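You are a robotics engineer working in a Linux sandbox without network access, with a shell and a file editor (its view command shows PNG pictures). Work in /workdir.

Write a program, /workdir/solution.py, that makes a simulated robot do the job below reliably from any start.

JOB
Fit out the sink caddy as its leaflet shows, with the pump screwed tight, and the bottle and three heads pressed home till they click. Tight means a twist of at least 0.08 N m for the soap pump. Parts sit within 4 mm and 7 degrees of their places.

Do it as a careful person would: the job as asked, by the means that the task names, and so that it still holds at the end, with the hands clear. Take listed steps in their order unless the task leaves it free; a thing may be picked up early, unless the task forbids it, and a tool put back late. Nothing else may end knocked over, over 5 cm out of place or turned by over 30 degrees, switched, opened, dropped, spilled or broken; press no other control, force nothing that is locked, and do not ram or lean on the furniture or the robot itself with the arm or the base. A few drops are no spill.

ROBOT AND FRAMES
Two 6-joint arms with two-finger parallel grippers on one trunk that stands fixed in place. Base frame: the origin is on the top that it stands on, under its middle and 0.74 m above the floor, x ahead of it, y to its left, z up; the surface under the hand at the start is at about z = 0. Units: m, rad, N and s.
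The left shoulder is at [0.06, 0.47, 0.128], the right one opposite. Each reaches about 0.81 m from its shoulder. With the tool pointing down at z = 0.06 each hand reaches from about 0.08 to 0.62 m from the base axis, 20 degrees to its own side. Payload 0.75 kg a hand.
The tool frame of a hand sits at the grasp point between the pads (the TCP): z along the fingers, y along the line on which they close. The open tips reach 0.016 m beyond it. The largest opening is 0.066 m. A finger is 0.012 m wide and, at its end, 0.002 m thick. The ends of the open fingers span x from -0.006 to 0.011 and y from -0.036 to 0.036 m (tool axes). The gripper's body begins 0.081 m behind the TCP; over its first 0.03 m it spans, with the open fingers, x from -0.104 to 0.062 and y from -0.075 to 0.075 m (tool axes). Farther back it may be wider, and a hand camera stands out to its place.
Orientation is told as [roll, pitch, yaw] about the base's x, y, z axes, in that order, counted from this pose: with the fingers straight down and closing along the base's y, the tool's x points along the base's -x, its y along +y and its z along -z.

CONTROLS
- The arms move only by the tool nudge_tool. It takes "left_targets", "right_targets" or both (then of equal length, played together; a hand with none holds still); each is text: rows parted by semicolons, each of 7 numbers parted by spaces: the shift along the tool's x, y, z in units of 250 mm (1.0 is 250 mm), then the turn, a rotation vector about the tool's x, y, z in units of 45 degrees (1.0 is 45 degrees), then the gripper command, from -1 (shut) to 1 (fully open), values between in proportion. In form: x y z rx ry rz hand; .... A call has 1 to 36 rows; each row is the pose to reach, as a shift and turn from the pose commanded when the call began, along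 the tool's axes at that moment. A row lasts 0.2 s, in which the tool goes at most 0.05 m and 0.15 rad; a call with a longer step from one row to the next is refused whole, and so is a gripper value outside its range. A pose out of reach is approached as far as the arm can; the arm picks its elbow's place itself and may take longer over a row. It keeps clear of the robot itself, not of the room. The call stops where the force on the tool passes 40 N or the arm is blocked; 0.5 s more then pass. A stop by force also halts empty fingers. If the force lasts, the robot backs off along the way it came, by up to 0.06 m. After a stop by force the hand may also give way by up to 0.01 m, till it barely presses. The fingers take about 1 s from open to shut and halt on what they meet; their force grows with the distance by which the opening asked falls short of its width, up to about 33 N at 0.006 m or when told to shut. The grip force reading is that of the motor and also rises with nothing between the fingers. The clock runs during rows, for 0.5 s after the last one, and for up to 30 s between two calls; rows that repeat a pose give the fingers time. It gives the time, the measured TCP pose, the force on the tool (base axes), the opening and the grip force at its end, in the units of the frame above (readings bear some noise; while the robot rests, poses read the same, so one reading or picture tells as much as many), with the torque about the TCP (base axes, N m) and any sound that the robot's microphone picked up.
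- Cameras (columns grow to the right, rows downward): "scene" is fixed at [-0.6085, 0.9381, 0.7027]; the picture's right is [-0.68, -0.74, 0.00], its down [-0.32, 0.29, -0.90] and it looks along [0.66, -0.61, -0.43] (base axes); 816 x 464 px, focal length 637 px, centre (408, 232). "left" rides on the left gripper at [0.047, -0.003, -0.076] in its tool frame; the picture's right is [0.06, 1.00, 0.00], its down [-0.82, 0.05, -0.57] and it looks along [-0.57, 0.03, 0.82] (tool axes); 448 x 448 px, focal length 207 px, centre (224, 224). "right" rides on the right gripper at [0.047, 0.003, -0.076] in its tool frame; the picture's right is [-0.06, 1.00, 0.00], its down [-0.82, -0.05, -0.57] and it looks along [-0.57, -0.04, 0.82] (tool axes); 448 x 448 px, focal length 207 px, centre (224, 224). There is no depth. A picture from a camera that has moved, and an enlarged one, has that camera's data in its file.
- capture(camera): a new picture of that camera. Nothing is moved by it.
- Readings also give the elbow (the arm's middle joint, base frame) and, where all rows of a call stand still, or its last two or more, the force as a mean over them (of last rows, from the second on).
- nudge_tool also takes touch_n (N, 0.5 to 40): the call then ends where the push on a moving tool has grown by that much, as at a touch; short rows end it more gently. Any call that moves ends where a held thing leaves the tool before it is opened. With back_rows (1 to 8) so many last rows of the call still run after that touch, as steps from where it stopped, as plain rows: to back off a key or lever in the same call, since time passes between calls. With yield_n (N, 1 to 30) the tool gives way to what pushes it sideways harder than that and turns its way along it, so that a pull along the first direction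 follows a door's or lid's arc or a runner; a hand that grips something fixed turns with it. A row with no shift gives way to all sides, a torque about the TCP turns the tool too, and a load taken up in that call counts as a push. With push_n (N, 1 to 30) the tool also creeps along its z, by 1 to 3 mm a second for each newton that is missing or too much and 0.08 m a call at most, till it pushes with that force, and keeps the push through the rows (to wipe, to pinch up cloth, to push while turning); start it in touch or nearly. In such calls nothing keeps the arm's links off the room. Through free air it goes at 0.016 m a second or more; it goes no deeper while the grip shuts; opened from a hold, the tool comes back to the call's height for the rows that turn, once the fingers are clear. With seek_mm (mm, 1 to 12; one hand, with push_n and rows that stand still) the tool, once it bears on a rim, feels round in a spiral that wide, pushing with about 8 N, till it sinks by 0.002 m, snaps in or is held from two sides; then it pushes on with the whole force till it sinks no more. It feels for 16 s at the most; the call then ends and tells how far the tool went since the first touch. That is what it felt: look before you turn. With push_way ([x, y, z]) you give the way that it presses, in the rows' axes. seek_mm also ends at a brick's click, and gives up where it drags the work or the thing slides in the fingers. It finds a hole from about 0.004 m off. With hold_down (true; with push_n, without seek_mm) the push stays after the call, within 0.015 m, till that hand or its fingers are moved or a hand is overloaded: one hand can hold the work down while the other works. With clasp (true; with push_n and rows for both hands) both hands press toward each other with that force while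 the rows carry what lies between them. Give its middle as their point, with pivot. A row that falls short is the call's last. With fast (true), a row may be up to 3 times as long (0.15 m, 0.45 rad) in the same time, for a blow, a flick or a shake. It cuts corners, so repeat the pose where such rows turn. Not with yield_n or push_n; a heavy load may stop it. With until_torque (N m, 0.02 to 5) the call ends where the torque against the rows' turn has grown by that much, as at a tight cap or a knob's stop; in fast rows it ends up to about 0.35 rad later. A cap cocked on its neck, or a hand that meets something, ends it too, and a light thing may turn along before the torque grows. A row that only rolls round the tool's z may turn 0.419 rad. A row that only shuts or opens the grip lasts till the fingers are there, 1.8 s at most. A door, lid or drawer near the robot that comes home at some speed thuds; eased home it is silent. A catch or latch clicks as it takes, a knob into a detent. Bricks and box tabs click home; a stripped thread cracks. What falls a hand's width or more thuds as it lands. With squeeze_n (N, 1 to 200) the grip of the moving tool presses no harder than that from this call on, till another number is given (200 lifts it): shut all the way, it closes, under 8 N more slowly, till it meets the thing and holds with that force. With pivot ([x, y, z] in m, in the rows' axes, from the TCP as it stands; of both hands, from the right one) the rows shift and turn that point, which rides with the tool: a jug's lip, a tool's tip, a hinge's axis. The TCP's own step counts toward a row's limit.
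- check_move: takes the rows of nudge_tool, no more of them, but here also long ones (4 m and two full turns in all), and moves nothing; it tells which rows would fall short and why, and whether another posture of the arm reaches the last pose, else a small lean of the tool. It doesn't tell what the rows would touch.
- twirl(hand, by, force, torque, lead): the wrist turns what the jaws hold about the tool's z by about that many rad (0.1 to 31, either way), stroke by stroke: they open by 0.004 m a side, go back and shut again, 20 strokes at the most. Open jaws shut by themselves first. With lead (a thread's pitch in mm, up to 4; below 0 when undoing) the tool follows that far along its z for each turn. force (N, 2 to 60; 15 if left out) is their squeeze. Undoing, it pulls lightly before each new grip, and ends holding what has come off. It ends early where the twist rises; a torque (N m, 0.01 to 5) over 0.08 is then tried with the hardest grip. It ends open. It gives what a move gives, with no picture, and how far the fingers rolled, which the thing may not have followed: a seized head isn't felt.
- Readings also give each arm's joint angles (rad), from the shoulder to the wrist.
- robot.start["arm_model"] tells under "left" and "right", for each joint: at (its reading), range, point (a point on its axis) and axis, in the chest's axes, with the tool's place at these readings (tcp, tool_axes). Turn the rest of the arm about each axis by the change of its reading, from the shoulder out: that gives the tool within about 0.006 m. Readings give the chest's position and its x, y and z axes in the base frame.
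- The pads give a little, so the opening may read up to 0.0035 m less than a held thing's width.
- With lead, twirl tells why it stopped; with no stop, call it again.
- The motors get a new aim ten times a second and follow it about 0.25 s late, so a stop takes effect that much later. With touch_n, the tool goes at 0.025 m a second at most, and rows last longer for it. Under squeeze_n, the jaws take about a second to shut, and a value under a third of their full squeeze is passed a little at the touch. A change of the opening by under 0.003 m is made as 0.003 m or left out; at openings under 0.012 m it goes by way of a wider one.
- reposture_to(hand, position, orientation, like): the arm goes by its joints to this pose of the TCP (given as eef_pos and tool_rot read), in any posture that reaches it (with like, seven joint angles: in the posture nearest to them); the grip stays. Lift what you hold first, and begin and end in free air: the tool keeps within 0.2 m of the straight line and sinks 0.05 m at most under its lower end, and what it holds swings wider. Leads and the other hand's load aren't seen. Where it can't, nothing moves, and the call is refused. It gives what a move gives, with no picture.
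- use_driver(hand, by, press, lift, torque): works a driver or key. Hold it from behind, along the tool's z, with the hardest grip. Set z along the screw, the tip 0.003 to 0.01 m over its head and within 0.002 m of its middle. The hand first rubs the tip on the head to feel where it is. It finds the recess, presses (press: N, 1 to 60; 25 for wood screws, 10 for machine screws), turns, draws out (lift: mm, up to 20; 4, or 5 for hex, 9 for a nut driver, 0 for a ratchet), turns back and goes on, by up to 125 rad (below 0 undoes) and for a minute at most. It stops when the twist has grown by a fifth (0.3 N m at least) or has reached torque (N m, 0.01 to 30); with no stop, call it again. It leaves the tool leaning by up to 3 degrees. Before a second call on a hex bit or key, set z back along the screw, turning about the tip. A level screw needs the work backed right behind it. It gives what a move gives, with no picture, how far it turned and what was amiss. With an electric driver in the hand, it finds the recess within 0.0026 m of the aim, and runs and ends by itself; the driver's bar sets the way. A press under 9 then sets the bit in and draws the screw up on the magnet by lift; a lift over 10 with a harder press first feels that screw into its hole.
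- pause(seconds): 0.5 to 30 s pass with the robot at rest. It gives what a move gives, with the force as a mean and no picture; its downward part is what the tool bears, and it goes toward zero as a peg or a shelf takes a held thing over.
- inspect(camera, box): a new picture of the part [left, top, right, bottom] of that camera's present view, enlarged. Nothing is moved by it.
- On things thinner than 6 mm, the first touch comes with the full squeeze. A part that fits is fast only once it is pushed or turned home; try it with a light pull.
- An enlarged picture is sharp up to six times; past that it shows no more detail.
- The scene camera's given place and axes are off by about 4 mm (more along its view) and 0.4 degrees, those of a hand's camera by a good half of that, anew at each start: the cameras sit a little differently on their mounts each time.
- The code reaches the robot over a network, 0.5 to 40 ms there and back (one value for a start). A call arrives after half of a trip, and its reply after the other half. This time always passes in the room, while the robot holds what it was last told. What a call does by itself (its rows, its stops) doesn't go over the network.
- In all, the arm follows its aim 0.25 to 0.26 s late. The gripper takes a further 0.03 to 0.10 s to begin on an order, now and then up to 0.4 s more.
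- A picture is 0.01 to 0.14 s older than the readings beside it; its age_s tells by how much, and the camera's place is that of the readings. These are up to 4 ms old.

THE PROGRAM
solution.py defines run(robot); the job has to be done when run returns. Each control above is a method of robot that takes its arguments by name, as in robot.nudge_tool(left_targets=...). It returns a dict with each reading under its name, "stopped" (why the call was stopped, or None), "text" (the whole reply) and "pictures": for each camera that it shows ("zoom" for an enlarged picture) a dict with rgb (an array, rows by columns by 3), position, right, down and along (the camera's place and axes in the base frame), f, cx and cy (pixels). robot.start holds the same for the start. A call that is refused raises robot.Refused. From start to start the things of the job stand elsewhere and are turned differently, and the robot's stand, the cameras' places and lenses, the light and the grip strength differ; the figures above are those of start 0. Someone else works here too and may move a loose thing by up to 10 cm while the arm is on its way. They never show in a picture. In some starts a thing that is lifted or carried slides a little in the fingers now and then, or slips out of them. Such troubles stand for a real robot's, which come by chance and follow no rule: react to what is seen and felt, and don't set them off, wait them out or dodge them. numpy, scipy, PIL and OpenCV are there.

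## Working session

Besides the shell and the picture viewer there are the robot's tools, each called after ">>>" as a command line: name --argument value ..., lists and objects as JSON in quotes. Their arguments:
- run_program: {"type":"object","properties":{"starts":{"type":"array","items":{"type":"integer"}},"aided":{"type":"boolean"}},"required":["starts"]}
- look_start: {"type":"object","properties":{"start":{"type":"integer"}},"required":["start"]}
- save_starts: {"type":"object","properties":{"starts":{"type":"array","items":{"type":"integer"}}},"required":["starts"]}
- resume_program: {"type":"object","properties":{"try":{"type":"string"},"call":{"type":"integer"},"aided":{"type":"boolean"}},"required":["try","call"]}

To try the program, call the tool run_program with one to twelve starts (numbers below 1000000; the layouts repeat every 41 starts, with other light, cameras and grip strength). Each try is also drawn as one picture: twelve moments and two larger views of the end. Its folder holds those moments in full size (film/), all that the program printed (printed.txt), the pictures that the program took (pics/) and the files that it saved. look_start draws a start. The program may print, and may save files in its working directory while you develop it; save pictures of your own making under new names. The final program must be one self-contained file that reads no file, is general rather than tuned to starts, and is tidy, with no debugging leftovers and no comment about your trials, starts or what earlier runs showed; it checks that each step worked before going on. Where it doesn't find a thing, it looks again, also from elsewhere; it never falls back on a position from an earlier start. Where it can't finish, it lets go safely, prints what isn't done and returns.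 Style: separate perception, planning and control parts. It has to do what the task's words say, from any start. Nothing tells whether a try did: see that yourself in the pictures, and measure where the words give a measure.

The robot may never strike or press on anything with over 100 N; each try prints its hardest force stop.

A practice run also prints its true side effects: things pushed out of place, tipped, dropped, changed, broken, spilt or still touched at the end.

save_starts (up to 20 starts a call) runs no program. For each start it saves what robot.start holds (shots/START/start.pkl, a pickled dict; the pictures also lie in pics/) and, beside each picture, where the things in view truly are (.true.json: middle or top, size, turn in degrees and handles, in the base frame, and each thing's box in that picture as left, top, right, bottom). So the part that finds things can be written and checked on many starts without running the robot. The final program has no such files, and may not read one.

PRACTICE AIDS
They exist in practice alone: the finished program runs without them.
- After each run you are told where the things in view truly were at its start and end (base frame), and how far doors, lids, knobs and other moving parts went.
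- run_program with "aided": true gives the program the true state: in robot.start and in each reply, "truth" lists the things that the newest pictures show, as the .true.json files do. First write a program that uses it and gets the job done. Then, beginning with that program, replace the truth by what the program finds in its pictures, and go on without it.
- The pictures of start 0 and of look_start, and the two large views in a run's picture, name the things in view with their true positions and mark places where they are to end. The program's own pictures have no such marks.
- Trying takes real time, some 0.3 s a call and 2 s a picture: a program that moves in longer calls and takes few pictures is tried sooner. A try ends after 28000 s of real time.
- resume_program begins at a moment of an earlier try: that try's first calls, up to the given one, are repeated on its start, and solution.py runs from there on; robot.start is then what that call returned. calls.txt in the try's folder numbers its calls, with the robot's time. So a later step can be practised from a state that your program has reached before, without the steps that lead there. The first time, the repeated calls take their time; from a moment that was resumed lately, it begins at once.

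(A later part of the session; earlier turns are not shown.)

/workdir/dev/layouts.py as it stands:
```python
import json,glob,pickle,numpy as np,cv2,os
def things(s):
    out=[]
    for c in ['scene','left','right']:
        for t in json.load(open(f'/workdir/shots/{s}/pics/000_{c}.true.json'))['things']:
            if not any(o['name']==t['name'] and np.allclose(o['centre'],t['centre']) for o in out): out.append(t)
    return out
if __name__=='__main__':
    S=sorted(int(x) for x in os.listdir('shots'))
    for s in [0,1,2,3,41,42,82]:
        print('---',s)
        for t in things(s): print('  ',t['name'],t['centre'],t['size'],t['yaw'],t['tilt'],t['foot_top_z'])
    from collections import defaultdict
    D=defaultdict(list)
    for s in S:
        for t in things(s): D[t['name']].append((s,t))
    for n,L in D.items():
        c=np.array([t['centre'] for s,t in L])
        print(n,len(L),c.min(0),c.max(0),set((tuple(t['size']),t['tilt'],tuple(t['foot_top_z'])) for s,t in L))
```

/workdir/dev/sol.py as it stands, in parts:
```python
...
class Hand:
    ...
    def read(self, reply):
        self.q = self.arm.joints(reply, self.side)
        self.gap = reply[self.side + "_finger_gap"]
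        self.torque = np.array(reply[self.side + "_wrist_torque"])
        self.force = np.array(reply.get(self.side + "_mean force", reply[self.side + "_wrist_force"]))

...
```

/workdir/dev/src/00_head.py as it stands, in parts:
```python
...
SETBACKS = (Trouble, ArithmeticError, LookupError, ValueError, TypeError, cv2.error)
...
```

>>> run_program --starts '[213,214,215,216,217,218,219,220,221,222]' --aided false

```text
start 213: the program ran to its end; ended at 1697 s after 1126 calls; force stops 0; side effects: none; picture: runs/071_start213/film.png
truly, at the start (base frame, m): sink caddy middle [0.408, 0.01, 0.021], turned 89.0 degrees; caddy divider middle [0.525, 0.35, 0.032], turned -102.0 degrees; caddy divider middle [0.515, 0.306, 0.032], turned -102.0 degrees; washing-up pad middle [0.363, 0.265, 0.013], turned -28.0 degrees; washing-up pad middle [0.103, 0.13, 0.013], turned 128.0 degrees; washing-up pad middle [0.218, -0.096, 0.013], turned -113.0 degrees; dish brush handle middle [0.395, -0.285, 0.054], turned -75.0 degrees; cup brush handle middle [0.483, -0.266, 0.064], turned -120.0 degrees; dish soap bottle middle [0.187, 0.327, 0.027], turned -62.0 degrees; soap pump middle [0.375, 0.402, 0.017], turned -151.0 degrees; pump head middle [0.257, 0.109, 0.011], turned -87.0 degrees; dish brush head middle [0.312, 0.023, 0.022], turned -103.0 degrees; cup brush head middle [0.229, -0.199, 0.02], turned 171.0 degrees; caddy leaflet middle [0.609, -0.007, 0.133], turned -89.0 degrees; packing block middle [0.515, 0.306, 0.034], turned -102.0 degrees
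truly, at the end (base frame, m): sink caddy middle [0.407, 0.009, 0.021], turned 89.0 degrees; caddy divider middle [0.407, 0.004, 0.038], turned -91.0 degrees; caddy divider middle [0.407, -0.031, 0.038], turned -91.0 degrees; washing-up pad middle [0.408, -0.047, 0.053], turned -91.0 degrees; washing-up pad middle [0.407, -0.012, 0.053], turned 89.0 degrees; washing-up pad middle [0.407, 0.022, 0.053], turned -89.0 degrees; dish brush handle middle [0.409, 0.071, 0.064], turned -84.0 degrees; cup brush handle middle [0.409, 0.128, 0.074], turned -102.0 degrees; dish soap bottle middle [0.406, -0.104, 0.058], turned 90.0 degrees; soap pump middle [0.406, -0.104, 0.083], turned 137.0 degrees; pump head middle [0.406, -0.09, 0.133], turned 89.0 degrees; dish brush head middle [0.409, 0.071, 0.127], turned -90.0 degrees; cup brush head middle [0.409, 0.128, 0.155], turned -105.0 degrees; packing block middle [0.514, 0.306, 0.034], turned -102.0 degrees
Trying again: the pump head does not go in.
All parts are fitted.

start 214: the program ran to its end; ended at 1637 s after 1105 calls; force stops 0; side effects: none; picture: runs/071_start214/film.png
truly, at the start (base frame, m): sink caddy middle [0.301, 0.01, 0.021], turned -91.0 degrees; caddy divider middle [0.404, 0.336, 0.032], turned -93.0 degrees; caddy divider middle [0.402, 0.291, 0.032], turned -93.0 degrees; washing-up pad middle [0.228, 0.384, 0.013], turned -62.0 degrees; washing-up pad middle [0.078, 0.197, 0.013], turned -23.0 degrees; washing-up pad middle [0.405, -0.014, 0.013], turned 85.0 degrees; dish brush handle middle [0.341, -0.257, 0.054], turned -100.0 degrees; cup brush handle middle [0.262, -0.284, 0.064], turned -53.0 degrees; dish soap bottle middle [0.143, 0.074, 0.027], turned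 -9.0 degrees; soap pump middle [0.406, 0.137, 0.017], turned -102.0 degrees; pump head middle [0.38, -0.179, 0.011], turned -18.0 degrees; dish brush head middle [0.409, -0.314, 0.022], turned -25.0 degrees; cup brush head middle [0.157, -0.082, 0.02], turned -23.0 degrees; caddy leaflet middle [0.552, -0.099, 0.133], turned -91.0 degrees; packing block middle [0.402, 0.291, 0.034], turned -93.0 degrees
truly, at the end (base frame, m): sink caddy middle [0.3, 0.011, 0.021], turned -91.0 degrees; caddy divider middle [0.3, 0.015, 0.038], turned -91.0 degrees; caddy divider middle [0.3, 0.051, 0.038], turned -91.0 degrees; washing-up pad middle [0.301, 0.066, 0.053], turned 89.0 degrees; washing-up pad middle [0.3, 0.033, 0.053], turned 89.0 degrees; washing-up pad middle [0.3, -0.003, 0.053], turned 86.0 degrees; dish brush handle middle [0.299, -0.051, 0.064], turned 112.0 degrees; cup brush handle middle [0.297, -0.107, 0.074], turned -28.0 degrees; dish soap bottle middle [0.303, 0.124, 0.058], turned 178.0 degrees; soap pump middle [0.303, 0.124, 0.083], turned -160.0 degrees; pump head middle [0.302, 0.11, 0.133], turned -91.0 degrees; dish brush head middle [0.299, -0.051, 0.127], turned 58.0 degrees; cup brush head middle [0.297, -0.107, 0.155], turned -148.0 degrees; packing block middle [0.402, 0.291, 0.034], turned -93.0 degrees
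Trying again: the cup head is not where it was expected.
All parts are fitted.

start 215: the program ran to its end; ended at 1461 s after 996 calls; force stops 0; side effects: none; picture: runs/071_start215/film.png
truly, at the start (base frame, m): sink caddy middle [0.353, -0.015, 0.021], turned 86.0 degrees; caddy divider middle [0.326, 0.283, 0.032], turned -91.0 degrees; caddy divider middle [0.325, 0.238, 0.032], turned -91.0 degrees; washing-up pad middle [0.493, 0.361, 0.013], turned 76.0 degrees; washing-up pad middle [0.102, 0.255, 0.013], turned -23.0 degrees; washing-up pad middle [0.231, 0.393, 0.013], turned 122.0 degrees; dish brush handle middle [0.39, -0.207, 0.054], turned -86.0 degrees; cup brush handle middle [0.412, -0.388, 0.064], turned -55.0 degrees; dish soap bottle middle [0.176, -0.068, 0.027], turned 50.0 degrees; soap pump middle [0.222, 0.13, 0.017], turned 109.0 degrees; pump head middle [0.233, -0.238, 0.011], turned -151.0 degrees; dish brush head middle [0.129, -0.176, 0.022], turned 129.0 degrees; cup brush head middle [0.191, -0.33, 0.02], turned 55.0 degrees; caddy leaflet middle [0.549, -0.094, 0.133], turned -92.0 degrees; packing block middle [0.325, 0.238, 0.034], turned -91.0 degrees
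truly, at the end (base frame, m): sink caddy middle [0.355, -0.015, 0.021], turned 87.0 degrees; caddy divider middle [0.354, -0.02, 0.038], turned -93.0 degrees; caddy divider middle [0.352, -0.055, 0.038], turned -93.0 degrees; washing-up pad middle [0.353, -0.074, 0.053], turned -93.0 degrees; washing-up pad middle [0.354, -0.037, 0.053], turned 85.0 degrees; washing-up pad middle [0.357, -0.001, 0.053], turned 86.0 degrees; dish brush handle middle [0.359, 0.047, 0.064], turned -79.0 degrees; cup brush handle middle [0.362, 0.103, 0.074], turned -6.0 degrees; dish soap bottle middle [0.349, -0.128, 0.058], turned 86.0 degrees; soap pump middle [0.349, -0.128, 0.083], turned -107.0 degrees; pump head middle [0.349, -0.115, 0.133], turned 87.0 degrees; dish brush head middle [0.359, 0.047, 0.127], turned 99.0 degrees; cup brush head middle [0.362, 0.102, 0.155], turned -128.0 degrees; packing block middle [0.325, 0.24, 0.034], turned -91.0 degrees
All parts are fitted.

start 216: the program ran to its end; ended at 1597 s after 1007 calls; force stops 0; side effects: none; picture: runs/071_start216/film.png
truly, at the start (base frame, m): sink caddy middle [0.334, -0.068, 0.021], turned -84.0 degrees; caddy divider middle [0.437, 0.258, 0.032], turned -92.0 degrees; caddy divider middle [0.436, 0.213, 0.032], turned -92.0 degrees; washing-up pad middle [0.231, 0.179, 0.013], turned -174.0 degrees; washing-up pad middle [0.448, 0.073, 0.013], turned -23.0 degrees; washing-up pad middle [0.189, -0.113, 0.013], turned 178.0 degrees; dish brush handle middle [0.361, -0.342, 0.054], turned -85.0 degrees; cup brush handle middle [0.41, -0.358, 0.064], turned -74.0 degrees; dish soap bottle middle [0.131, 0.011, 0.027], turned -25.0 degrees; soap pump middle [0.441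, 0.355, 0.017], turned 145.0 degrees; pump head middle [0.17, -0.327, 0.011], turned -179.0 degrees; dish brush head middle [0.187, -0.216, 0.022], turned 138.0 degrees; cup brush head middle [0.286, -0.28, 0.02], turned -87.0 degrees; packing block middle [0.436, 0.213, 0.034], turned -92.0 degrees; caddy leaflet middle [0.616, -0.072, 0.133], turned -93.0 degrees
truly, at the end (base frame, m): sink caddy middle [0.333, -0.068, 0.021], turned -83.0 degrees; caddy divider middle [0.331, -0.064, 0.038], turned -83.0 degrees; caddy divider middle [0.329, -0.029, 0.038], turned -83.0 degrees; washing-up pad middle [0.326, -0.012, 0.053], turned 96.0 degrees; washing-up pad middle [0.33, -0.048, 0.053], turned 97.0 degrees; washing-up pad middle [0.336, -0.083, 0.053], turned 98.0 degrees; dish brush handle middle [0.34, -0.131, 0.064], turned 180.0 degrees; cup brush handle middle [0.347, -0.185, 0.074], turned -161.0 degrees; dish soap bottle middle [0.32, 0.044, 0.058], turned -83.0 degrees; soap pump middle [0.32, 0.044, 0.083], turned 53.0 degrees; pump head middle [0.321, 0.03, 0.133], turned -83.0 degrees; dish brush head middle [0.34, -0.13, 0.128], turned -5.0 degrees; cup brush head middle [0.346, -0.185, 0.155], turned -54.0 degrees; packing block middle [0.436, 0.214, 0.034], turned -92.0 degrees
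All parts are fitted.

start 217: the program ran to its end; ended at 1852 s after 1194 calls; force stops 0; side effects: none; picture: runs/071_start217/film.png
truly, at the start (base frame, m): sink caddy middle [0.441, -0.013, 0.021], turned 88.0 degrees; caddy divider middle [0.41, 0.295, 0.032], turned -90.0 degrees; caddy divider middle [0.41, 0.25, 0.032], turned -90.0 degrees; washing-up pad middle [0.31, 0.206, 0.013], turned -68.0 degrees; washing-up pad middle [0.314, 0.416, 0.013], turned 80.0 degrees; washing-up pad middle [0.326, 0.05, 0.013], turned -179.0 degrees; dish brush handle middle [0.452, -0.251, 0.054], turned -93.0 degrees; cup brush handle middle [0.517, -0.326, 0.064], turned -104.0 degrees; dish soap bottle middle [0.171, -0.008, 0.027], turned -25.0 degrees; soap pump middle [0.237, 0.149, 0.017], turned 82.0 degrees; pump head middle [0.375, -0.234, 0.011], turned 28.0 degrees; dish brush head middle [0.14, -0.249, 0.022], turned -112.0 degrees; cup brush head middle [0.324, -0.137, 0.02], turned 18.0 degrees; packing block middle [0.41, 0.25, 0.034], turned -90.0 degrees; caddy leaflet middle [0.618, -0.048, 0.133], turned -91.0 degrees
truly, at the end (base frame, m): sink caddy middle [0.44, -0.013, 0.021], turned 88.0 degrees; caddy divider middle [0.44, -0.017, 0.038], turned -92.0 degrees; washing-up pad middle [0.438, -0.068, 0.053], turned 88.0 degrees; washing-up pad middle [0.44, -0.007, 0.079], turned -92.0 degrees; dish brush handle middle [0.441, 0.05, 0.064], turned -83.0 degrees; cup brush handle middle [0.445, 0.105, 0.074], turned 28.0 degrees; dish soap bottle middle [0.436, -0.125, 0.058], turned -92.0 degrees; soap pump middle [0.436, -0.125, 0.083], turned 146.0 degrees; pump head middle [0.436, -0.112, 0.133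], turned 88.0 degrees; dish brush head middle [0.441, 0.05, 0.127], turned 78.0 degrees; cup brush head middle [0.445, 0.105, 0.155], turned -137.0 degrees; packing block middle [0.41, 0.251, 0.034], turned -90.0 degrees
Trying again: the second divider does not sit right yet.
Trying again: the red pad is not where it was expected.
All parts are fitted.

start 218: the program ran to its end; ended at 1576 s after 1034 calls; force stops 0; side effects: none; picture: runs/071_start218/film.png
truly, at the start (base frame, m): sink caddy middle [0.34, -0.05, 0.021], turned -90.0 degrees; caddy divider middle [0.519, 0.256, 0.032], turned -77.0 degrees; caddy divider middle [0.529, 0.212, 0.032], turned -77.0 degrees; washing-up pad middle [0.283, 0.271, 0.013], turned -5.0 degrees; washing-up pad middle [0.263, 0.416, 0.013], turned 92.0 degrees; washing-up pad middle [0.198, 0.153, 0.013], turned 169.0 degrees; dish brush handle middle [0.45, -0.317, 0.054], turned -84.0 degrees; cup brush handle middle [0.323, -0.378, 0.064], turned -90.0 degrees; dish soap bottle middle [0.216, 0.041, 0.027], turned -105.0 degrees; soap pump middle [0.125, 0.261, 0.017], turned 114.0 degrees; pump head middle [0.227, -0.139, 0.011], turned -171.0 degrees; dish brush head middle [0.438, -0.031, 0.022], turned -161.0 degrees; cup brush head middle [0.345, -0.314, 0.02], turned -93.0 degrees; packing block middle [0.529, 0.212, 0.034], turned -77.0 degrees; caddy leaflet middle [0.593, -0.104, 0.133], turned -86.0 degrees
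truly, at the end (base frame, m): sink caddy middle [0.339, -0.049, 0.021], turned -90.0 degrees; caddy divider middle [0.338, -0.045, 0.038], turned -90.0 degrees; caddy divider middle [0.338, -0.01, 0.038], turned -90.0 degrees; washing-up pad middle [0.338, 0.006, 0.053], turned 90.0 degrees; washing-up pad middle [0.338, -0.027, 0.053], turned 91.0 degrees; washing-up pad middle [0.338, -0.064, 0.053], turned -90.0 degrees; dish brush handle middle [0.34, -0.111, 0.064], turned -159.0 degrees; cup brush handle middle [0.339, -0.167, 0.074], turned -175.0 degrees; dish soap bottle middle [0.338, 0.064, 0.058], turned -180.0 degrees; soap pump middle [0.338, 0.064, 0.083], turned 59.0 degrees; pump head middle [0.338, 0.05, 0.134], turned -91.0 degrees; dish brush head middle [0.34, -0.11, 0.127], turned -143.0 degrees; cup brush head middle [0.339, -0.167, 0.155], turned -60.0 degrees
Trying again: the blue pad does not sit right yet.
All parts are fitted.

start 219: the program ran to its end; ended at 1740 s after 1173 calls; force stops 1, the hardest at 40 N; side effects: none; picture: runs/071_start219/film.png
truly, at the start (base frame, m): sink caddy middle [0.404, 0.05, 0.021], turned -77.0 degrees; caddy divider middle [0.442, 0.361, 0.032], turned -92.0 degrees; caddy divider middle [0.44, 0.316, 0.032], turned -92.0 degrees; washing-up pad middle [0.436, 0.458, 0.013], turned 85.0 degrees; washing-up pad middle [0.278, 0.318, 0.013], turned 46.0 degrees; washing-up pad middle [0.116, 0.162, 0.013], turned 79.0 degrees; dish brush handle middle [0.433, -0.162, 0.054], turned -109.0 degrees; cup brush handle middle [0.474, -0.238, 0.064], turned -52.0 degrees; dish soap bottle middle [0.165, 0.036, 0.027], turned 112.0 degrees; soap pump middle [0.287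, 0.083, 0.017], turned -97.0 degrees; pump head middle [0.314, -0.311, 0.011], turned 81.0 degrees; dish brush head middle [0.349, -0.177, 0.022], turned 115.0 degrees; cup brush head middle [0.41, -0.354, 0.02], turned 56.0 degrees; packing block middle [0.44, 0.316, 0.034], turned -92.0 degrees; caddy leaflet middle [0.601, 0.009, 0.133], turned -92.0 degrees
truly, at the end (base frame, m): sink caddy middle [0.408, 0.052, 0.021], turned -79.0 degrees; caddy divider middle [0.407, 0.057, 0.038], turned -79.0 degrees; caddy divider middle [0.4, 0.092, 0.038], turned -79.0 degrees; washing-up pad middle [0.396, 0.107, 0.053], turned -79.0 degrees; washing-up pad middle [0.403, 0.073, 0.053], turned 101.0 degrees; washing-up pad middle [0.409, 0.04, 0.053], turned 101.0 degrees; dish brush handle middle [0.42, -0.008, 0.064], turned -89.0 degrees; cup brush handle middle [0.431, -0.063, 0.074], turned -43.0 degrees; dish soap bottle middle [0.385, 0.163, 0.058], turned -170.0 degrees; soap pump middle [0.385, 0.163, 0.083], turned -127.0 degrees; pump head middle [0.387, 0.15, 0.133], turned -80.0 degrees; dish brush head middle [0.42, -0.008, 0.127], turned 134.0 degrees; cup brush head middle [0.431, -0.063, 0.155], turned -124.0 degrees; packing block middle [0.44, 0.316, 0.034], turned -92.0 degrees
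Trying again: the pump is not where it was expected.
Trying again: the red pad does not sit right yet.
All parts are fitted.

start 220: the program ran to its end; ended at 1673 s after 1089 calls; force stops 0; side effects: none; picture: runs/071_start220/film.png
truly, at the start (base frame, m): sink caddy middle [0.261, -0.009, 0.021], turned -173.0 degrees; caddy divider middle [0.355, 0.436, 0.032], turned -69.0 degrees; caddy divider middle [0.371, 0.394, 0.032], turned -69.0 degrees; washing-up pad middle [0.248, 0.187, 0.013], turned 79.0 degrees; washing-up pad middle [0.073, 0.294, 0.013], turned -152.0 degrees; washing-up pad middle [0.36, 0.134, 0.013], turned -2.0 degrees; dish brush handle middle [0.311, -0.152, 0.054], turned -112.0 degrees; cup brush handle middle [0.382, -0.143, 0.064], turned -55.0 degrees; dish soap bottle middle [0.134, 0.163, 0.027], turned 120.0 degrees; soap pump middle [0.384, 0.252, 0.017], turned 38.0 degrees; pump head middle [0.108, -0.149, 0.011], turned -77.0 degrees; dish brush head middle [0.436, -0.24, 0.022], turned 156.0 degrees; cup brush head middle [0.222, -0.33, 0.02], turned 41.0 degrees; caddy leaflet middle [0.566, 0.07, 0.133], turned -92.0 degrees; packing block middle [0.371, 0.394, 0.034], turned -69.0 degrees
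truly, at the end (base frame, m): sink caddy middle [0.26, -0.007, 0.021], turned -173.0 degrees; caddy divider middle [0.265, -0.007, 0.038], turned -173.0 degrees; caddy divider middle [0.299, -0.002, 0.038], turned -173.0 degrees; washing-up pad middle [0.317, -0.001, 0.053], turned 6.0 degrees; washing-up pad middle [0.28, -0.004, 0.053], turned 7.0 degrees; washing-up pad middle [0.245, -0.009, 0.053], turned 7.0 degrees; dish brush handle middle [0.199, -0.015, 0.064], turned 129.0 degrees; cup brush handle middle [0.144, -0.021, 0.074], turned 116.0 degrees; dish soap bottle middle [0.373, 0.007, 0.058], turned 97.0 degrees; soap pump middle [0.373, 0.007, 0.083], turned 58.0 degrees; pump head middle [0.359, 0.005, 0.133], turned -173.0 degrees; dish brush head middle [0.199, -0.015, 0.127], turned -119.0 degrees; cup brush head middle [0.143, -0.021, 0.155], turned -96.0 degrees; packing block middle [0.371, 0.394, 0.034], turned -69.0 degrees
All parts are fitted.

start 221: the program ran to its end; ended at 1477 s after 992 calls; force stops 0; side effects: none; picture: runs/071_start221/film.png
truly, at the start (base frame, m): sink caddy middle [0.273, -0.062, 0.021], turned 89.0 degrees; caddy divider middle [0.379, 0.316, 0.032], turned -113.0 degrees; caddy divider middle [0.361, 0.275, 0.032], turned -113.0 degrees; washing-up pad middle [0.11, 0.104, 0.013], turned -132.0 degrees; washing-up pad middle [0.163, 0.313, 0.013], turned 92.0 degrees; washing-up pad middle [0.171, 0.165, 0.013], turned -13.0 degrees; dish brush handle middle [0.314, -0.257, 0.054], turned -74.0 degrees; cup brush handle middle [0.252, -0.319, 0.064], turned -96.0 degrees; dish soap bottle middle [-0.007, 0.157, 0.027], turned 115.0 degrees; soap pump middle [0.397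, 0.003, 0.017], turned 119.0 degrees; pump head middle [0.109, 0.019, 0.011], turned 145.0 degrees; dish brush head middle [0.264, -0.453, 0.022], turned -70.0 degrees; cup brush head middle [0.157, -0.085, 0.02], turned -125.0 degrees; caddy leaflet middle [0.559, -0.041, 0.133], turned -89.0 degrees; packing block middle [0.361, 0.275, 0.034], turned -113.0 degrees
truly, at the end (base frame, m): sink caddy middle [0.273, -0.062, 0.021], turned 89.0 degrees; caddy divider middle [0.272, -0.066, 0.038], turned -91.0 degrees; caddy divider middle [0.272, -0.101, 0.038], turned 89.0 degrees; washing-up pad middle [0.271, -0.12, 0.053], turned -91.0 degrees; washing-up pad middle [0.274, -0.081, 0.053], turned 89.0 degrees; washing-up pad middle [0.273, -0.05, 0.053], turned 89.0 degrees; dish brush handle middle [0.274, 0.001, 0.064], turned -90.0 degrees; cup brush handle middle [0.275, 0.055, 0.074], turned 83.0 degrees; dish soap bottle middle [0.271, -0.175, 0.058], turned 89.0 degrees; soap pump middle [0.271, -0.175, 0.083], turned -46.0 degrees; pump head middle [0.271, -0.161, 0.134], turned 89.0 degrees; dish brush head middle [0.274, 0.001, 0.127], turned -178.0 degrees; cup brush head middle [0.274, 0.055, 0.156], turned 40.0 degrees; packing block middle [0.361, 0.275, 0.034], turned -113.0 degrees
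All parts are fitted.

start 222: the program ran to its end; ended at 1538 s after 1023 calls; force stops 0; side effects: none; picture: runs/071_start222/film.png
truly, at the start (base frame, m): sink caddy middle [0.296, 0.065, 0.021], turned 98.0 degrees; caddy divider middle [0.31, 0.445, 0.032], turned -90.0 degrees; caddy divider middle [0.31, 0.4, 0.032], turned -90.0 degrees; washing-up pad middle [0.118, 0.258, 0.013], turned -53.0 degrees; washing-up pad middle [0.32, 0.538, 0.013], turned -125.0 degrees; washing-up pad middle [0.148, 0.09, 0.013], turned -11.0 degrees; dish brush handle middle [0.331, -0.126, 0.054], turned -70.0 degrees; cup brush handle middle [0.178, -0.263, 0.064], turned -113.0 degrees; dish soap bottle middle [0.184, -0.142, 0.027], turned 169.0 degrees; soap pump middle [0.317, 0.289, 0.017], turned 154.0 degrees; pump head middle [0.133, -0.052, 0.011], turned -15.0 degrees; dish brush head middle [0.065, -0.213, 0.022], turned 88.0 degrees; cup brush head middle [0.365, -0.221, 0.02], turned 70.0 degrees; caddy leaflet middle [0.5, 0.171, 0.133], turned -88.0 degrees; packing block middle [0.31, 0.4, 0.034], turned -90.0 degrees
truly, at the end (base frame, m): sink caddy middle [0.295, 0.066, 0.021], turned 98.0 degrees; caddy divider middle [0.295, 0.061, 0.038], turned 98.0 degrees; caddy divider middle [0.3, 0.026, 0.038], turned -82.0 degrees; washing-up pad middle [0.305, 0.008, 0.053], turned 99.0 degrees; washing-up pad middle [0.298, 0.046, 0.053], turned 98.0 degrees; washing-up pad middle [0.293, 0.079, 0.053], turned 96.0 degrees; dish brush handle middle [0.287, 0.127, 0.064], turned -33.0 degrees; cup brush handle middle [0.279, 0.183, 0.074], turned 57.0 degrees; dish soap bottle middle [0.311, -0.047, 0.058],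 turned -172.0 degrees; soap pump middle [0.311, -0.047, 0.083], turned 158.0 degrees; pump head middle [0.309, -0.034, 0.133], turned 98.0 degrees; dish brush head middle [0.286, 0.127, 0.127], turned -65.0 degrees; cup brush head middle [0.279, 0.183, 0.155], turned -97.0 degrees; packing block middle [0.31, 0.4, 0.034], turned -90.0 degrees; caddy leaflet middle [0.5, 0.171, 0.133], turned -88.0 degrees
Trying again: the dish handle does not sit right yet.
Trying again: the dish handle does not sit right yet.
Trying again: the dish handle does not sit right yet.
Trying again: the dish handle does not sit right yet.
Trying again: the dish handle does not sit right yet.
Trying again: the dish handle does not sit right yet.
Trying again: the dish handle does not sit right yet.
Trying again: the dish handle does not sit right yet.
Trying again: the dish handle does not sit right yet.
Trying again: the dish handle does not sit right yet.
Giving up: the dish handle could not be fitted.
Not done: dish handle.
```

View /workdir/runs/071_start217/film.png

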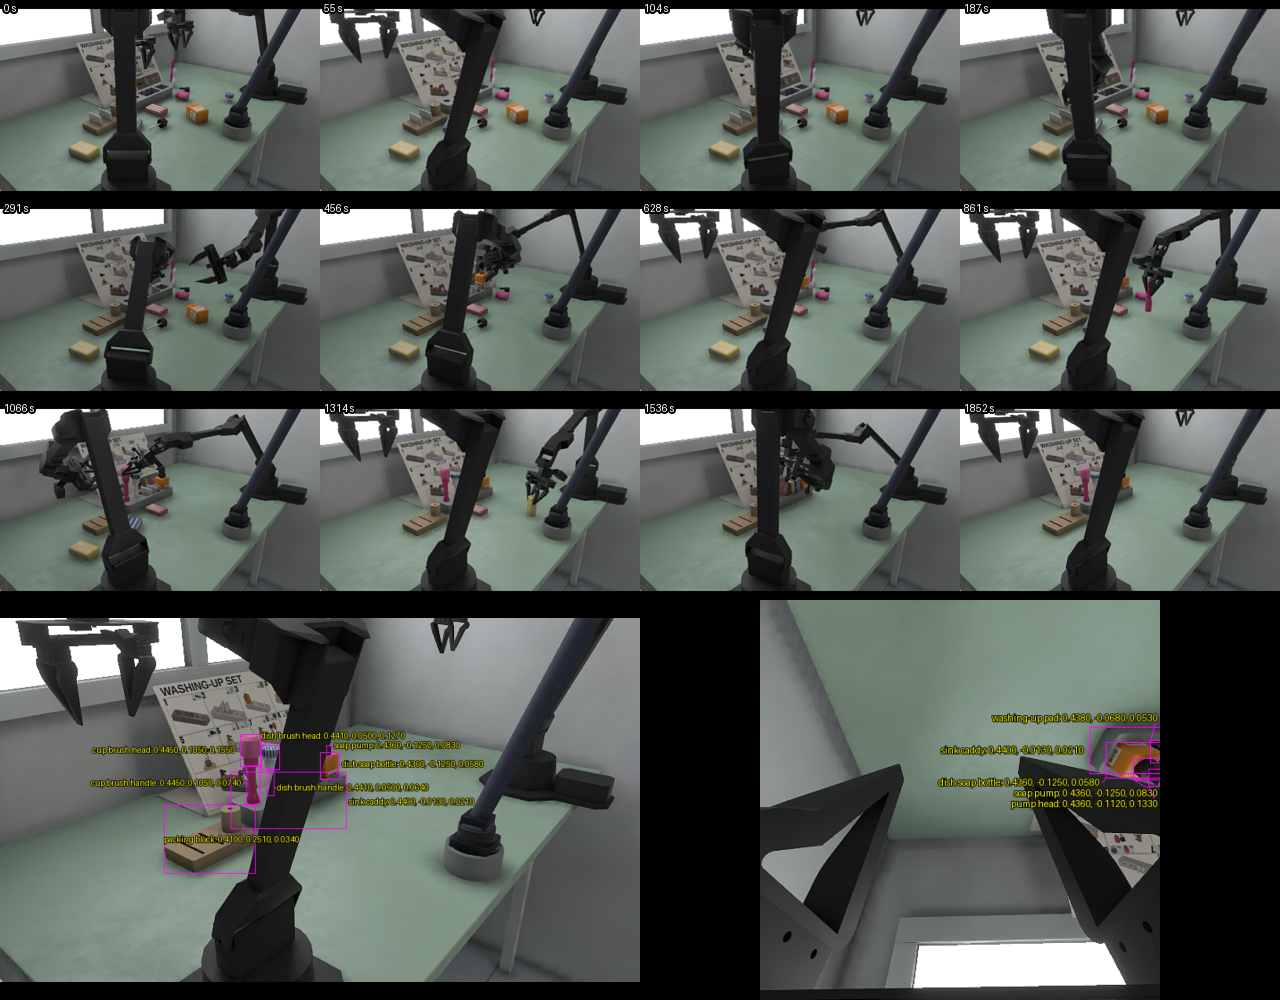

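```bash
cd /workdir; ls runs/071_start217 runs/071_start217/film; ls runs/071_start217/pics | wc -l; ls runs/071_start217/pics | tail -5; tail -n 3 runs/071_start217/calls.txt | cut -c1-200; grep -n 'capture' runs/071_start217/calls.txt | tail -30 | cut -c1-80
```

```text
runs/071_start217:
calls.txt
film
film.png
pics
printed.txt
solution.py

runs/071_start217/film:
00_0s.png
01_55s.png
02_104s.png
03_187s.png
04_291s.png
05_456s.png
06_628s.png
07_861s.png
08_1066s.png
09_1314s.png
10_1536s.png
11_1852s.png
694
996_zoom.png
998_zoom.json
998_zoom.png
999_zoom.json
999_zoom.png
1192 1850.2 s nudge_tool
1193 1851.5 s nudge_tool
1194 1852.3 s nudge_tool
1046:1046 1674.2 s capture
1050:1050 1676.2 s capture
1054:1054 1678.2 s capture
1058:1058 1680.4 s capture
1063:1063 1686.9 s capture
1067:1067 1689.2 s capture
1072:1072 1698.8 s capture
1076:1076 1700.8 s capture
1081:1081 1707.3 s capture
1085:1085 1709.6 s capture
1089:1089 1711.8 s capture
1094:1094 1718.3 s capture
1099:1099 1724.2 s capture
1103:1103 1726.2 s capture
1108:1108 1732.7 s capture
1112:1112 1735.1 s capture
1116:1116 1737.2 s capture
1121:1121 1743.7 s capture
1134:1134 1790.0 s capture
1138:1138 1792.2 s capture
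1142:1142 1794.6 s capture
1147:1147 1801.0 s capture
1151:1151 1803.4 s capture
1156:1156 1810.1 s capture
1161:1161 1817.5 s capture
1165:1165 1819.4 s capture
1169:1169 1821.8 s capture
1174:1174 1828.3 s capture
1178:1178 1830.7 s capture
1183:1183 1837.2 s capture
```

```bash
cd /workdir && cat dev/mont.py | head -20; ls runs/071_start217/pics/*.png | sed 's/.*\///' | sort -n | tail -64 | tr '\n' ' '; sed -n '1000,1046p' runs/071_start217/calls.txt | awk '{printf "%s:%s ", $1, substr($4,1,4)}'
```

```text
import sys,cv2,numpy as np
def mont(files,out,cols=3,rot=False,size=None,label=True):
    ims=[cv2.imread(f) if isinstance(f,str) else f for f in files]
    if rot: ims=[cv2.rotate(i,cv2.ROTATE_180) for i in ims]
    if size: ims=[cv2.resize(i,(size,int(size*i.shape[0]/i.shape[1])),interpolation=cv2.INTER_AREA if size<i.shape[1] else cv2.INTER_CUBIC) for i in ims]
    H=max(i.shape[0] for i in ims);W=max(i.shape[1] for i in ims)
    rows=(len(ims)+cols-1)//cols
    o=np.zeros((rows*H,cols*W,3),np.uint8)
    for k,i in enumerate(ims):
        i=i.copy()
        if label and isinstance(files[k],str): cv2.putText(i,files[k].split('/')[-1][:-4],(3,14),0,0.5,(0,0,255),1)
        o[k//cols*H:k//cols*H+i.shape[0],k%cols*W:k%cols*W+i.shape[1]]=i
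    cv2.imwrite(out,o)
if __name__=='__main__':
    import argparse
    a=argparse.ArgumentParser();a.add_argument('files',nargs='+');a.add_argument('-o',default='/workdir/dev/m.png');a.add_argument('-c',type=int,default=3);a.add_argument('-r',action='store_true');a.add_argument('-s',type=int)
    a=a.parse_args(); mont(a.files,a.o,a.c,a.r,a.s)
1146_zoom.png 1148_left.png 1149_zoom.png 1150_zoom.png 1152_left.png 1153_zoom.png 1154_zoom.png 1157_left.png 1158_zoom.png 1159_zoom.png 1162_right.png 1163_zoom.png 1164_zoom.png 1166_right.png 1167_zoom.png 1168_zoom.png 1171_right.png 1172_zoom.png 1173_zoom.png 1175_right.png 1176_zoom.png 1177_zoom.png 1179_right.png 1180_zoom.png 1181_zoom.png 1184_right.png 1185_zoom.png 1186_zoom.png 1197_left.png 1198_zoom.png 1199_zoom.png 1201_left.png 1202_zoom.png 1203_zoom.png 1205_left.png 1206_zoom.png 1207_zoom.png 1211_left.png 1212_zoom.png 1213_zoom.png 1215_left.png 1216_zoom.png 1217_zoom.png 1220_left.png 1221_zoom.png 1222_zoom.png 1225_right.png 1226_zoom.png 1227_zoom.png 1229_right.png 1230_zoom.png 1231_zoom.png 1233_right.png 1234_zoom.png 1235_zoom.png 1238_right.png 1239_zoom.png 1240_zoom.png 1242_right.png 1243_zoom.png 1244_zoom.png 1247_right.png 1248_zoom.png 1249_zoom.png 1000:nudg 1001:nudg 1002:nudg 1003:nudg 1004:nudg 1005:insp 1006:insp 1007:insp 1008:insp 1009:nudg 1010:nudg 1011:nudg 1012:repo 1013:nudg 1014:nudg 1015:nudg 1016:repo 1017:nudg 1018:nudg 1019:nudg 1020:capt 1021:insp 1022:insp 1023:nudg 1024:capt 1025:insp 1026:insp 1027:nudg 1028:capt 1029:insp 1030:insp 1031:nudg 1032:capt 1033:insp 1034:insp 1035:nudg 1036:nudg 1037:capt 1038:insp 1039:insp 1040:nudg 1041:capt 1042:insp 1043:insp 1044:nudg 1045:nudg 1046:capt 
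```

```bash
cd /workdir && rm -f dev/m.png; P=runs/071_start217/pics; ls $P/*.png | sed 's/.*\///' | sort -n | awk -F_ '$1>985 && $1<1065' | tr '\n' ' '; python3 dev/mont.py $P/1211_left.png $P/1215_left.png $P/1233_right.png $P/1238_right.png $P/1242_right.png $P/1220_left.png -c 3 -s 380
```

```text
993_zoom.png 996_zoom.png 998_zoom.png 999_zoom.png 1000_zoom.png 1001_zoom.png 
```

View /workdir/dev/m.png

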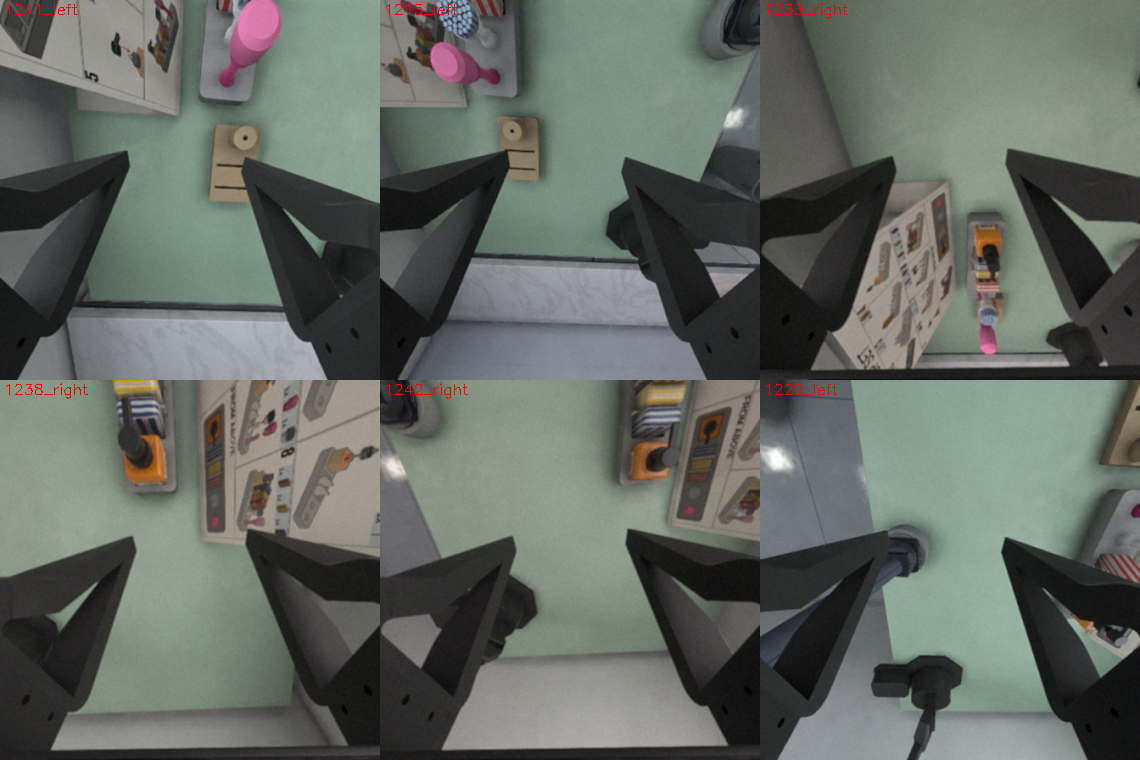

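```bash
cd /workdir && rm -f dev/m.png; P=runs/071_start217/pics; ls $P/*.png | sed 's/.*\///' | sort -n | awk -F_ '$1+0>1030 && $1+0<1200' | sed 's/.png//;s/_zoom/z/' | tr '\n' ' '; sed -n '975,1020p;1121,1134p' runs/071_start217/calls.txt | awk '{printf "%s:%s:%d ", $1, substr($4,1,4), $2}'
```

```text
1067z 1068z 1069z 1070z 1082_left 1083z 1084z 1086_left 1087z 1088z 1090_left 1091z 1092z 1094_left 1095z 1096z 1099_left 1100z 1101z 1103_left 1104z 1105z 1108_right 1109z 1110z 1112_right 1113z 1114z 1116_right 1117z 1118z 1120_right 1121z 1122z 1125_right 1126z 1127z 1129_right 1130z 1131z 1134_left 1135z 1136z 1138_left 1139z 1140z 1144_left 1145z 1146z 1148_left 1149z 1150z 1152_left 1153z 1154z 1157_left 1158z 1159z 1162_right 1163z 1164z 1166_right 1167z 1168z 1171_right 1172z 1173z 1175_right 1176z 1177z 1179_right 1180z 1181z 1184_right 1185z 1186z 1197_left 1198z 1199z 975:nudg:1549 976:nudg:1553 977:nudg:1556 978:nudg:1560 979:nudg:1563 980:nudg:1566 981:nudg:1570 982:nudg:1573 983:nudg:1576 984:nudg:1580 985:nudg:1583 986:nudg:1586 987:nudg:1589 988:nudg:1593 989:nudg:1596 990:nudg:1599 991:nudg:1603 992:nudg:1606 993:nudg:1609 994:nudg:1613 995:nudg:1616 996:nudg:1619 997:nudg:1623 998:nudg:1624 999:nudg:1625 1000:nudg:1625 1001:nudg:1626 1002:nudg:1627 1003:nudg:1630 1004:nudg:1631 1005:insp:1631 1006:insp:1631 1007:insp:1631 1008:insp:1631 1009:nudg:1632 1010:nudg:1633 1011:nudg:1635 1012:repo:1635 1013:nudg:1639 1014:nudg:1640 1015:nudg:1642 1016:repo:1643 1017:nudg:1646 1018:nudg:1647 1019:nudg:1651 1020:capt:1651 1121:capt:1743 1122:insp:1743 1123:insp:1743 1124:nudg:1747 1125:nudg:1778 1126:nudg:1778 1127:nudg:1780 1128:nudg:1781 1129:nudg:1782 1130:nudg:1784 1131:nudg:1785 1132:nudg:1786 1133:nudg:1790 1134:capt:1790 
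```

```bash
cd /workdir && rm -f dev/m.png; P=runs/071_start217/pics; ls $P/*.png | sed 's/.*\///' | sort -n | tail -175 | head -30 | sed 's/.png//;s/_zoom/z/' | tr '\n' ' '; python3 dev/mont.py $P/1067_zoom.png $P/1068_zoom.png $P/1069_zoom.png $P/1070_zoom.png -c 4 -s 330
```

```text
705z 706z 707z 708z 711z 714z 721z 724z 726z 727z 728z 729z 755z 756z 757z 758z 762z 765z 777z 781z 789z 794z 797z 809z 813z 815z 816z 817z 818z 853z 
```

View /workdir/dev/m.png

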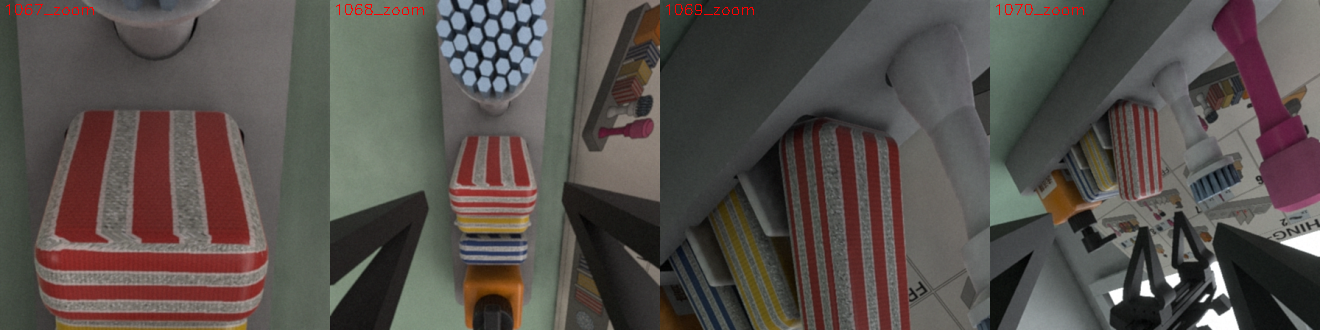

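```bash
cd /workdir && rm -f dev/m.png; P=runs/071_start217/pics; python3 dev/mont.py $P/996_zoom.png $P/998_zoom.png $P/1000_zoom.png $P/1001_zoom.png -c 4 -s 330; sed -n '935,976p' runs/071_start217/calls.txt | awk '{printf "%s:%s:%d ", $1, substr($4,1,4), $2}'; echo; cat dev/cp.py; cat dev/off.py | head -30; cat dev/x7.py | head -40
```

```text
935:nudg:1450 936:nudg:1452 937:insp:1452 938:nudg:1456 939:insp:1456 940:insp:1456 941:insp:1456 942:insp:1456 943:nudg:1458 944:nudg:1459 945:nudg:1460 946:nudg:1461 947:nudg:1462 948:nudg:1463 949:nudg:1464 950:nudg:1467 951:nudg:1469 952:nudg:1473 953:nudg:1476 954:nudg:1479 955:nudg:1482 956:nudg:1486 957:nudg:1489 958:nudg:1492 959:nudg:1496 960:nudg:1499 961:nudg:1502 962:nudg:1506 963:nudg:1509 964:nudg:1512 965:nudg:1516 966:nudg:1519 967:nudg:1522 968:nudg:1526 969:nudg:1529 970:nudg:1533 971:nudg:1536 972:nudg:1539 973:nudg:1543 974:nudg:1546 975:nudg:1549 976:nudg:1553 
from off import *
import sol
sol.LOG=lambda *a: print(*a)
def job(run,n):
    S=pickle.load(open(f'/workdir/runs/{run}/cp_{n}.pkl','rb')); J=Job(Fake(S['start'])); load_state(J,S); return J
import sys; sys.path.insert(0,'/workdir/dev')
from sol import *
from mont import mont
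from layouts import things
class Fake:
    Refused=Exception
    def __init__(s,start): s.start=start
def load(run,name='st'):
    st,rec,start,X=pickle.load(open(f'{run}/{name}.pkl','rb')); rig=Rig(Fake(start)); out=[]
    for s,e in X['errors'].items(): rig.hands[s].arm.set_errors(e)
    for cam,j,g,vs in st:
        S=Station(cam,j,g); rig.locate(S)
        out.append((S,[View(S,dict(rgb=r,f=f,cx=c[0]+.5,cy=c[1]+.5)) for r,f,c in vs]))
    X['rec']=rec; return rig,out,X
def truth(run): return things(int(run.rstrip('/').split('start')[1])%41)
def bgr(v): return v.rgb[...,::-1].copy()
def shot(run,n):
    D=pickle.load(open(f'/workdir/runs/{run}/see/{int(n):03d}.pkl','rb')); K=kit(); V=[]
    for j,f,c,T,R in D['views']:
        S=Station('x',{},{},T,Solids(R[0].astype(float),*R[1:])); V.append(View(S,dict(rgb=cv2.imdecode(j,1),f=f,cx=c[0]+.5,cy=c[1]+.5)))
    D['views']=V; D['thing']=K[D['name']]; D['blockers']=[Solids.joined([K[n].shape.solids.placed(T,.0007) for n,T in D['others'].items()])]; return D


# ---- dev: drop each part once while it is carried ----
class Dropper(Job):
    def __init__(s, robot):
        super().__init__(robot); s.dropped = set(); s.rng = np.random.default_rng(int(os.getcwd().split('start')[-1]) + int(os.getcwd().split('/')[-1][:3])); s.armed = False
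        send = s.rig.send

        def sending(hand, aims, **options):
            if s.armed and hand.load and len(aims) > 8:
                s.armed = False; send(hand, aims[:s.rng.integers(5, min(len(aims), 14))]); LOG('DROP', hand.load.part.name, hand.tool[:3, 3] * 1e3)
                s.rig.grip(hand, min(hand.gap + 8 * MM, OPEN)); s.rig.grip(hand, 0)
                raise Trouble('dropped on purpose')
            return send(hand, aims, **options)
        s.rig.send = sending

    def pick(s, part, stance):
        super().pick(part, stance)
        if part not in s.dropped:
            s.dropped.add(part); s.armed = s.rng.random() < (1 if 'head' in part.name or 'first' in part.name else 0.45)

    def finish(s, part):
        try:
            if part.parent.fitted or part.parent is s.world.caddy: super().finish(part)
        except Trouble as t:
            print('FAILED', t); LOG('FAILED', t); s.rig.robot.capture(camera='scene'); pickle.dump(s.rig.robot.truths, open('truths.pkl', 'wb')); s.retreat(); s.empty_hands()
            s.world.parts.remove(part)
            for q in [q for q in s.world.parts if q.parent is part or q.parent.parent is part]: s.world.parts.remove(q)


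Job = Dropper
```

View /workdir/dev/m.png

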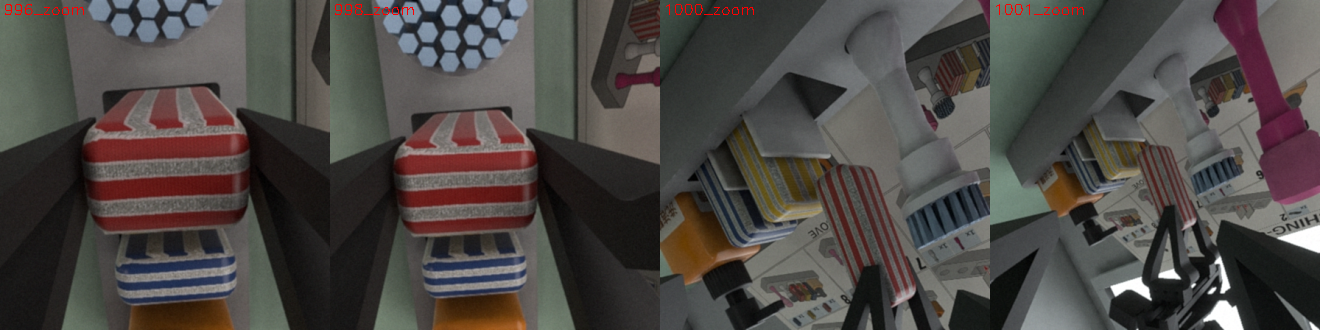

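```bash
cd /workdir
python3 - <<'E'
import glob,re
n=0;bad=[];cnt=[]
for f in sorted(glob.glob('runs/06[0-9]_*/log.txt')+glob.glob('runs/070_*/log.txt')):
    L=open(f).read().split('\n'); b=0; cur=''
    for i,l in enumerate(L):
        m=re.match(r'\s+route (.*) seat',l)
        if m: cur=m.group(1); b=0
        if l.startswith('   bear'): b+=1
        if 'snap down' in l and 'pad' in cur:
            n+=1; nx=L[i+1:i+6]; mf=[x for x in nx if 'misfit' in x]
            v=[float(x) for x in re.findall(r'-?\d+\.?\d*',mf[0])] if mf else None
            cnt.append(b)
            if v is None or abs(v[0])>2 or v[2]>5.5 or b>32: bad.append((f.split('/')[1],cur,b,v))
import numpy as np
print(n,np.percentile(cnt,[10,50,90,99]))
for x in bad: print(x)
E
```

```text
181 [10.  15.  25.  39.4]
('061_start18', 'yellow pad', 17, [3.24, 5.41, 9.33])
('062_start29', 'red pad', 20, [-1.92, 7.03, 10.32])
('062_start29', 'red pad', 25, None)
('062_start31', 'blue pad', 18, [19.04, 4.65, 2.69])
('062_start31', 'blue pad', 32, [9.06, 1.66, 1.2])
('062_start31', 'blue pad', 41, [1.81, 1.36, 4.68])
('062_start31', 'yellow pad', 13, [27.52, 2.89, 4.92])
('062_start31', 'yellow pad', 24, [4.07, 2.76, 1.07])
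('062_start31', 'yellow pad', 33, [-4.08, 3.91, 7.74])
('062_start31', 'yellow pad', 38, [6.16, 3.3, 1.98])
('062_start31', 'yellow pad', 46, [0.57, 3.46, 2.39])
('062_start33', 'red pad', 26, [1.2, 4.86, 7.47])
('062_start33', 'red pad', 36, [-0.31, 2.38, 1.64])
('063_start38', 'yellow pad', 12, [0.1, 2.36, 5.83])
('068_start65', 'blue pad', 21, [15.86, 4.28, 10.71])
('068_start65', 'blue pad', 39, None)
('068_start69', 'yellow pad', 13, [0.33, 1.75, 7.61])
('068_start69', 'yellow pad', 20, [58.71, 5.53, 3.91])
('068_start70', 'blue pad', 17, None)
('068_start70', 'blue pad', 22, None)
('068_start70', 'yellow pad', 23, [28.85, 4.36, 4.49])
('068_start70', 'yellow pad', 37, [-0.73, 1.18, 3.52])
('068_start78', 'yellow pad', 20, None)
('068_start78', 'yellow pad', 20, None)
('068_start78', 'red pad', 37, None)
```

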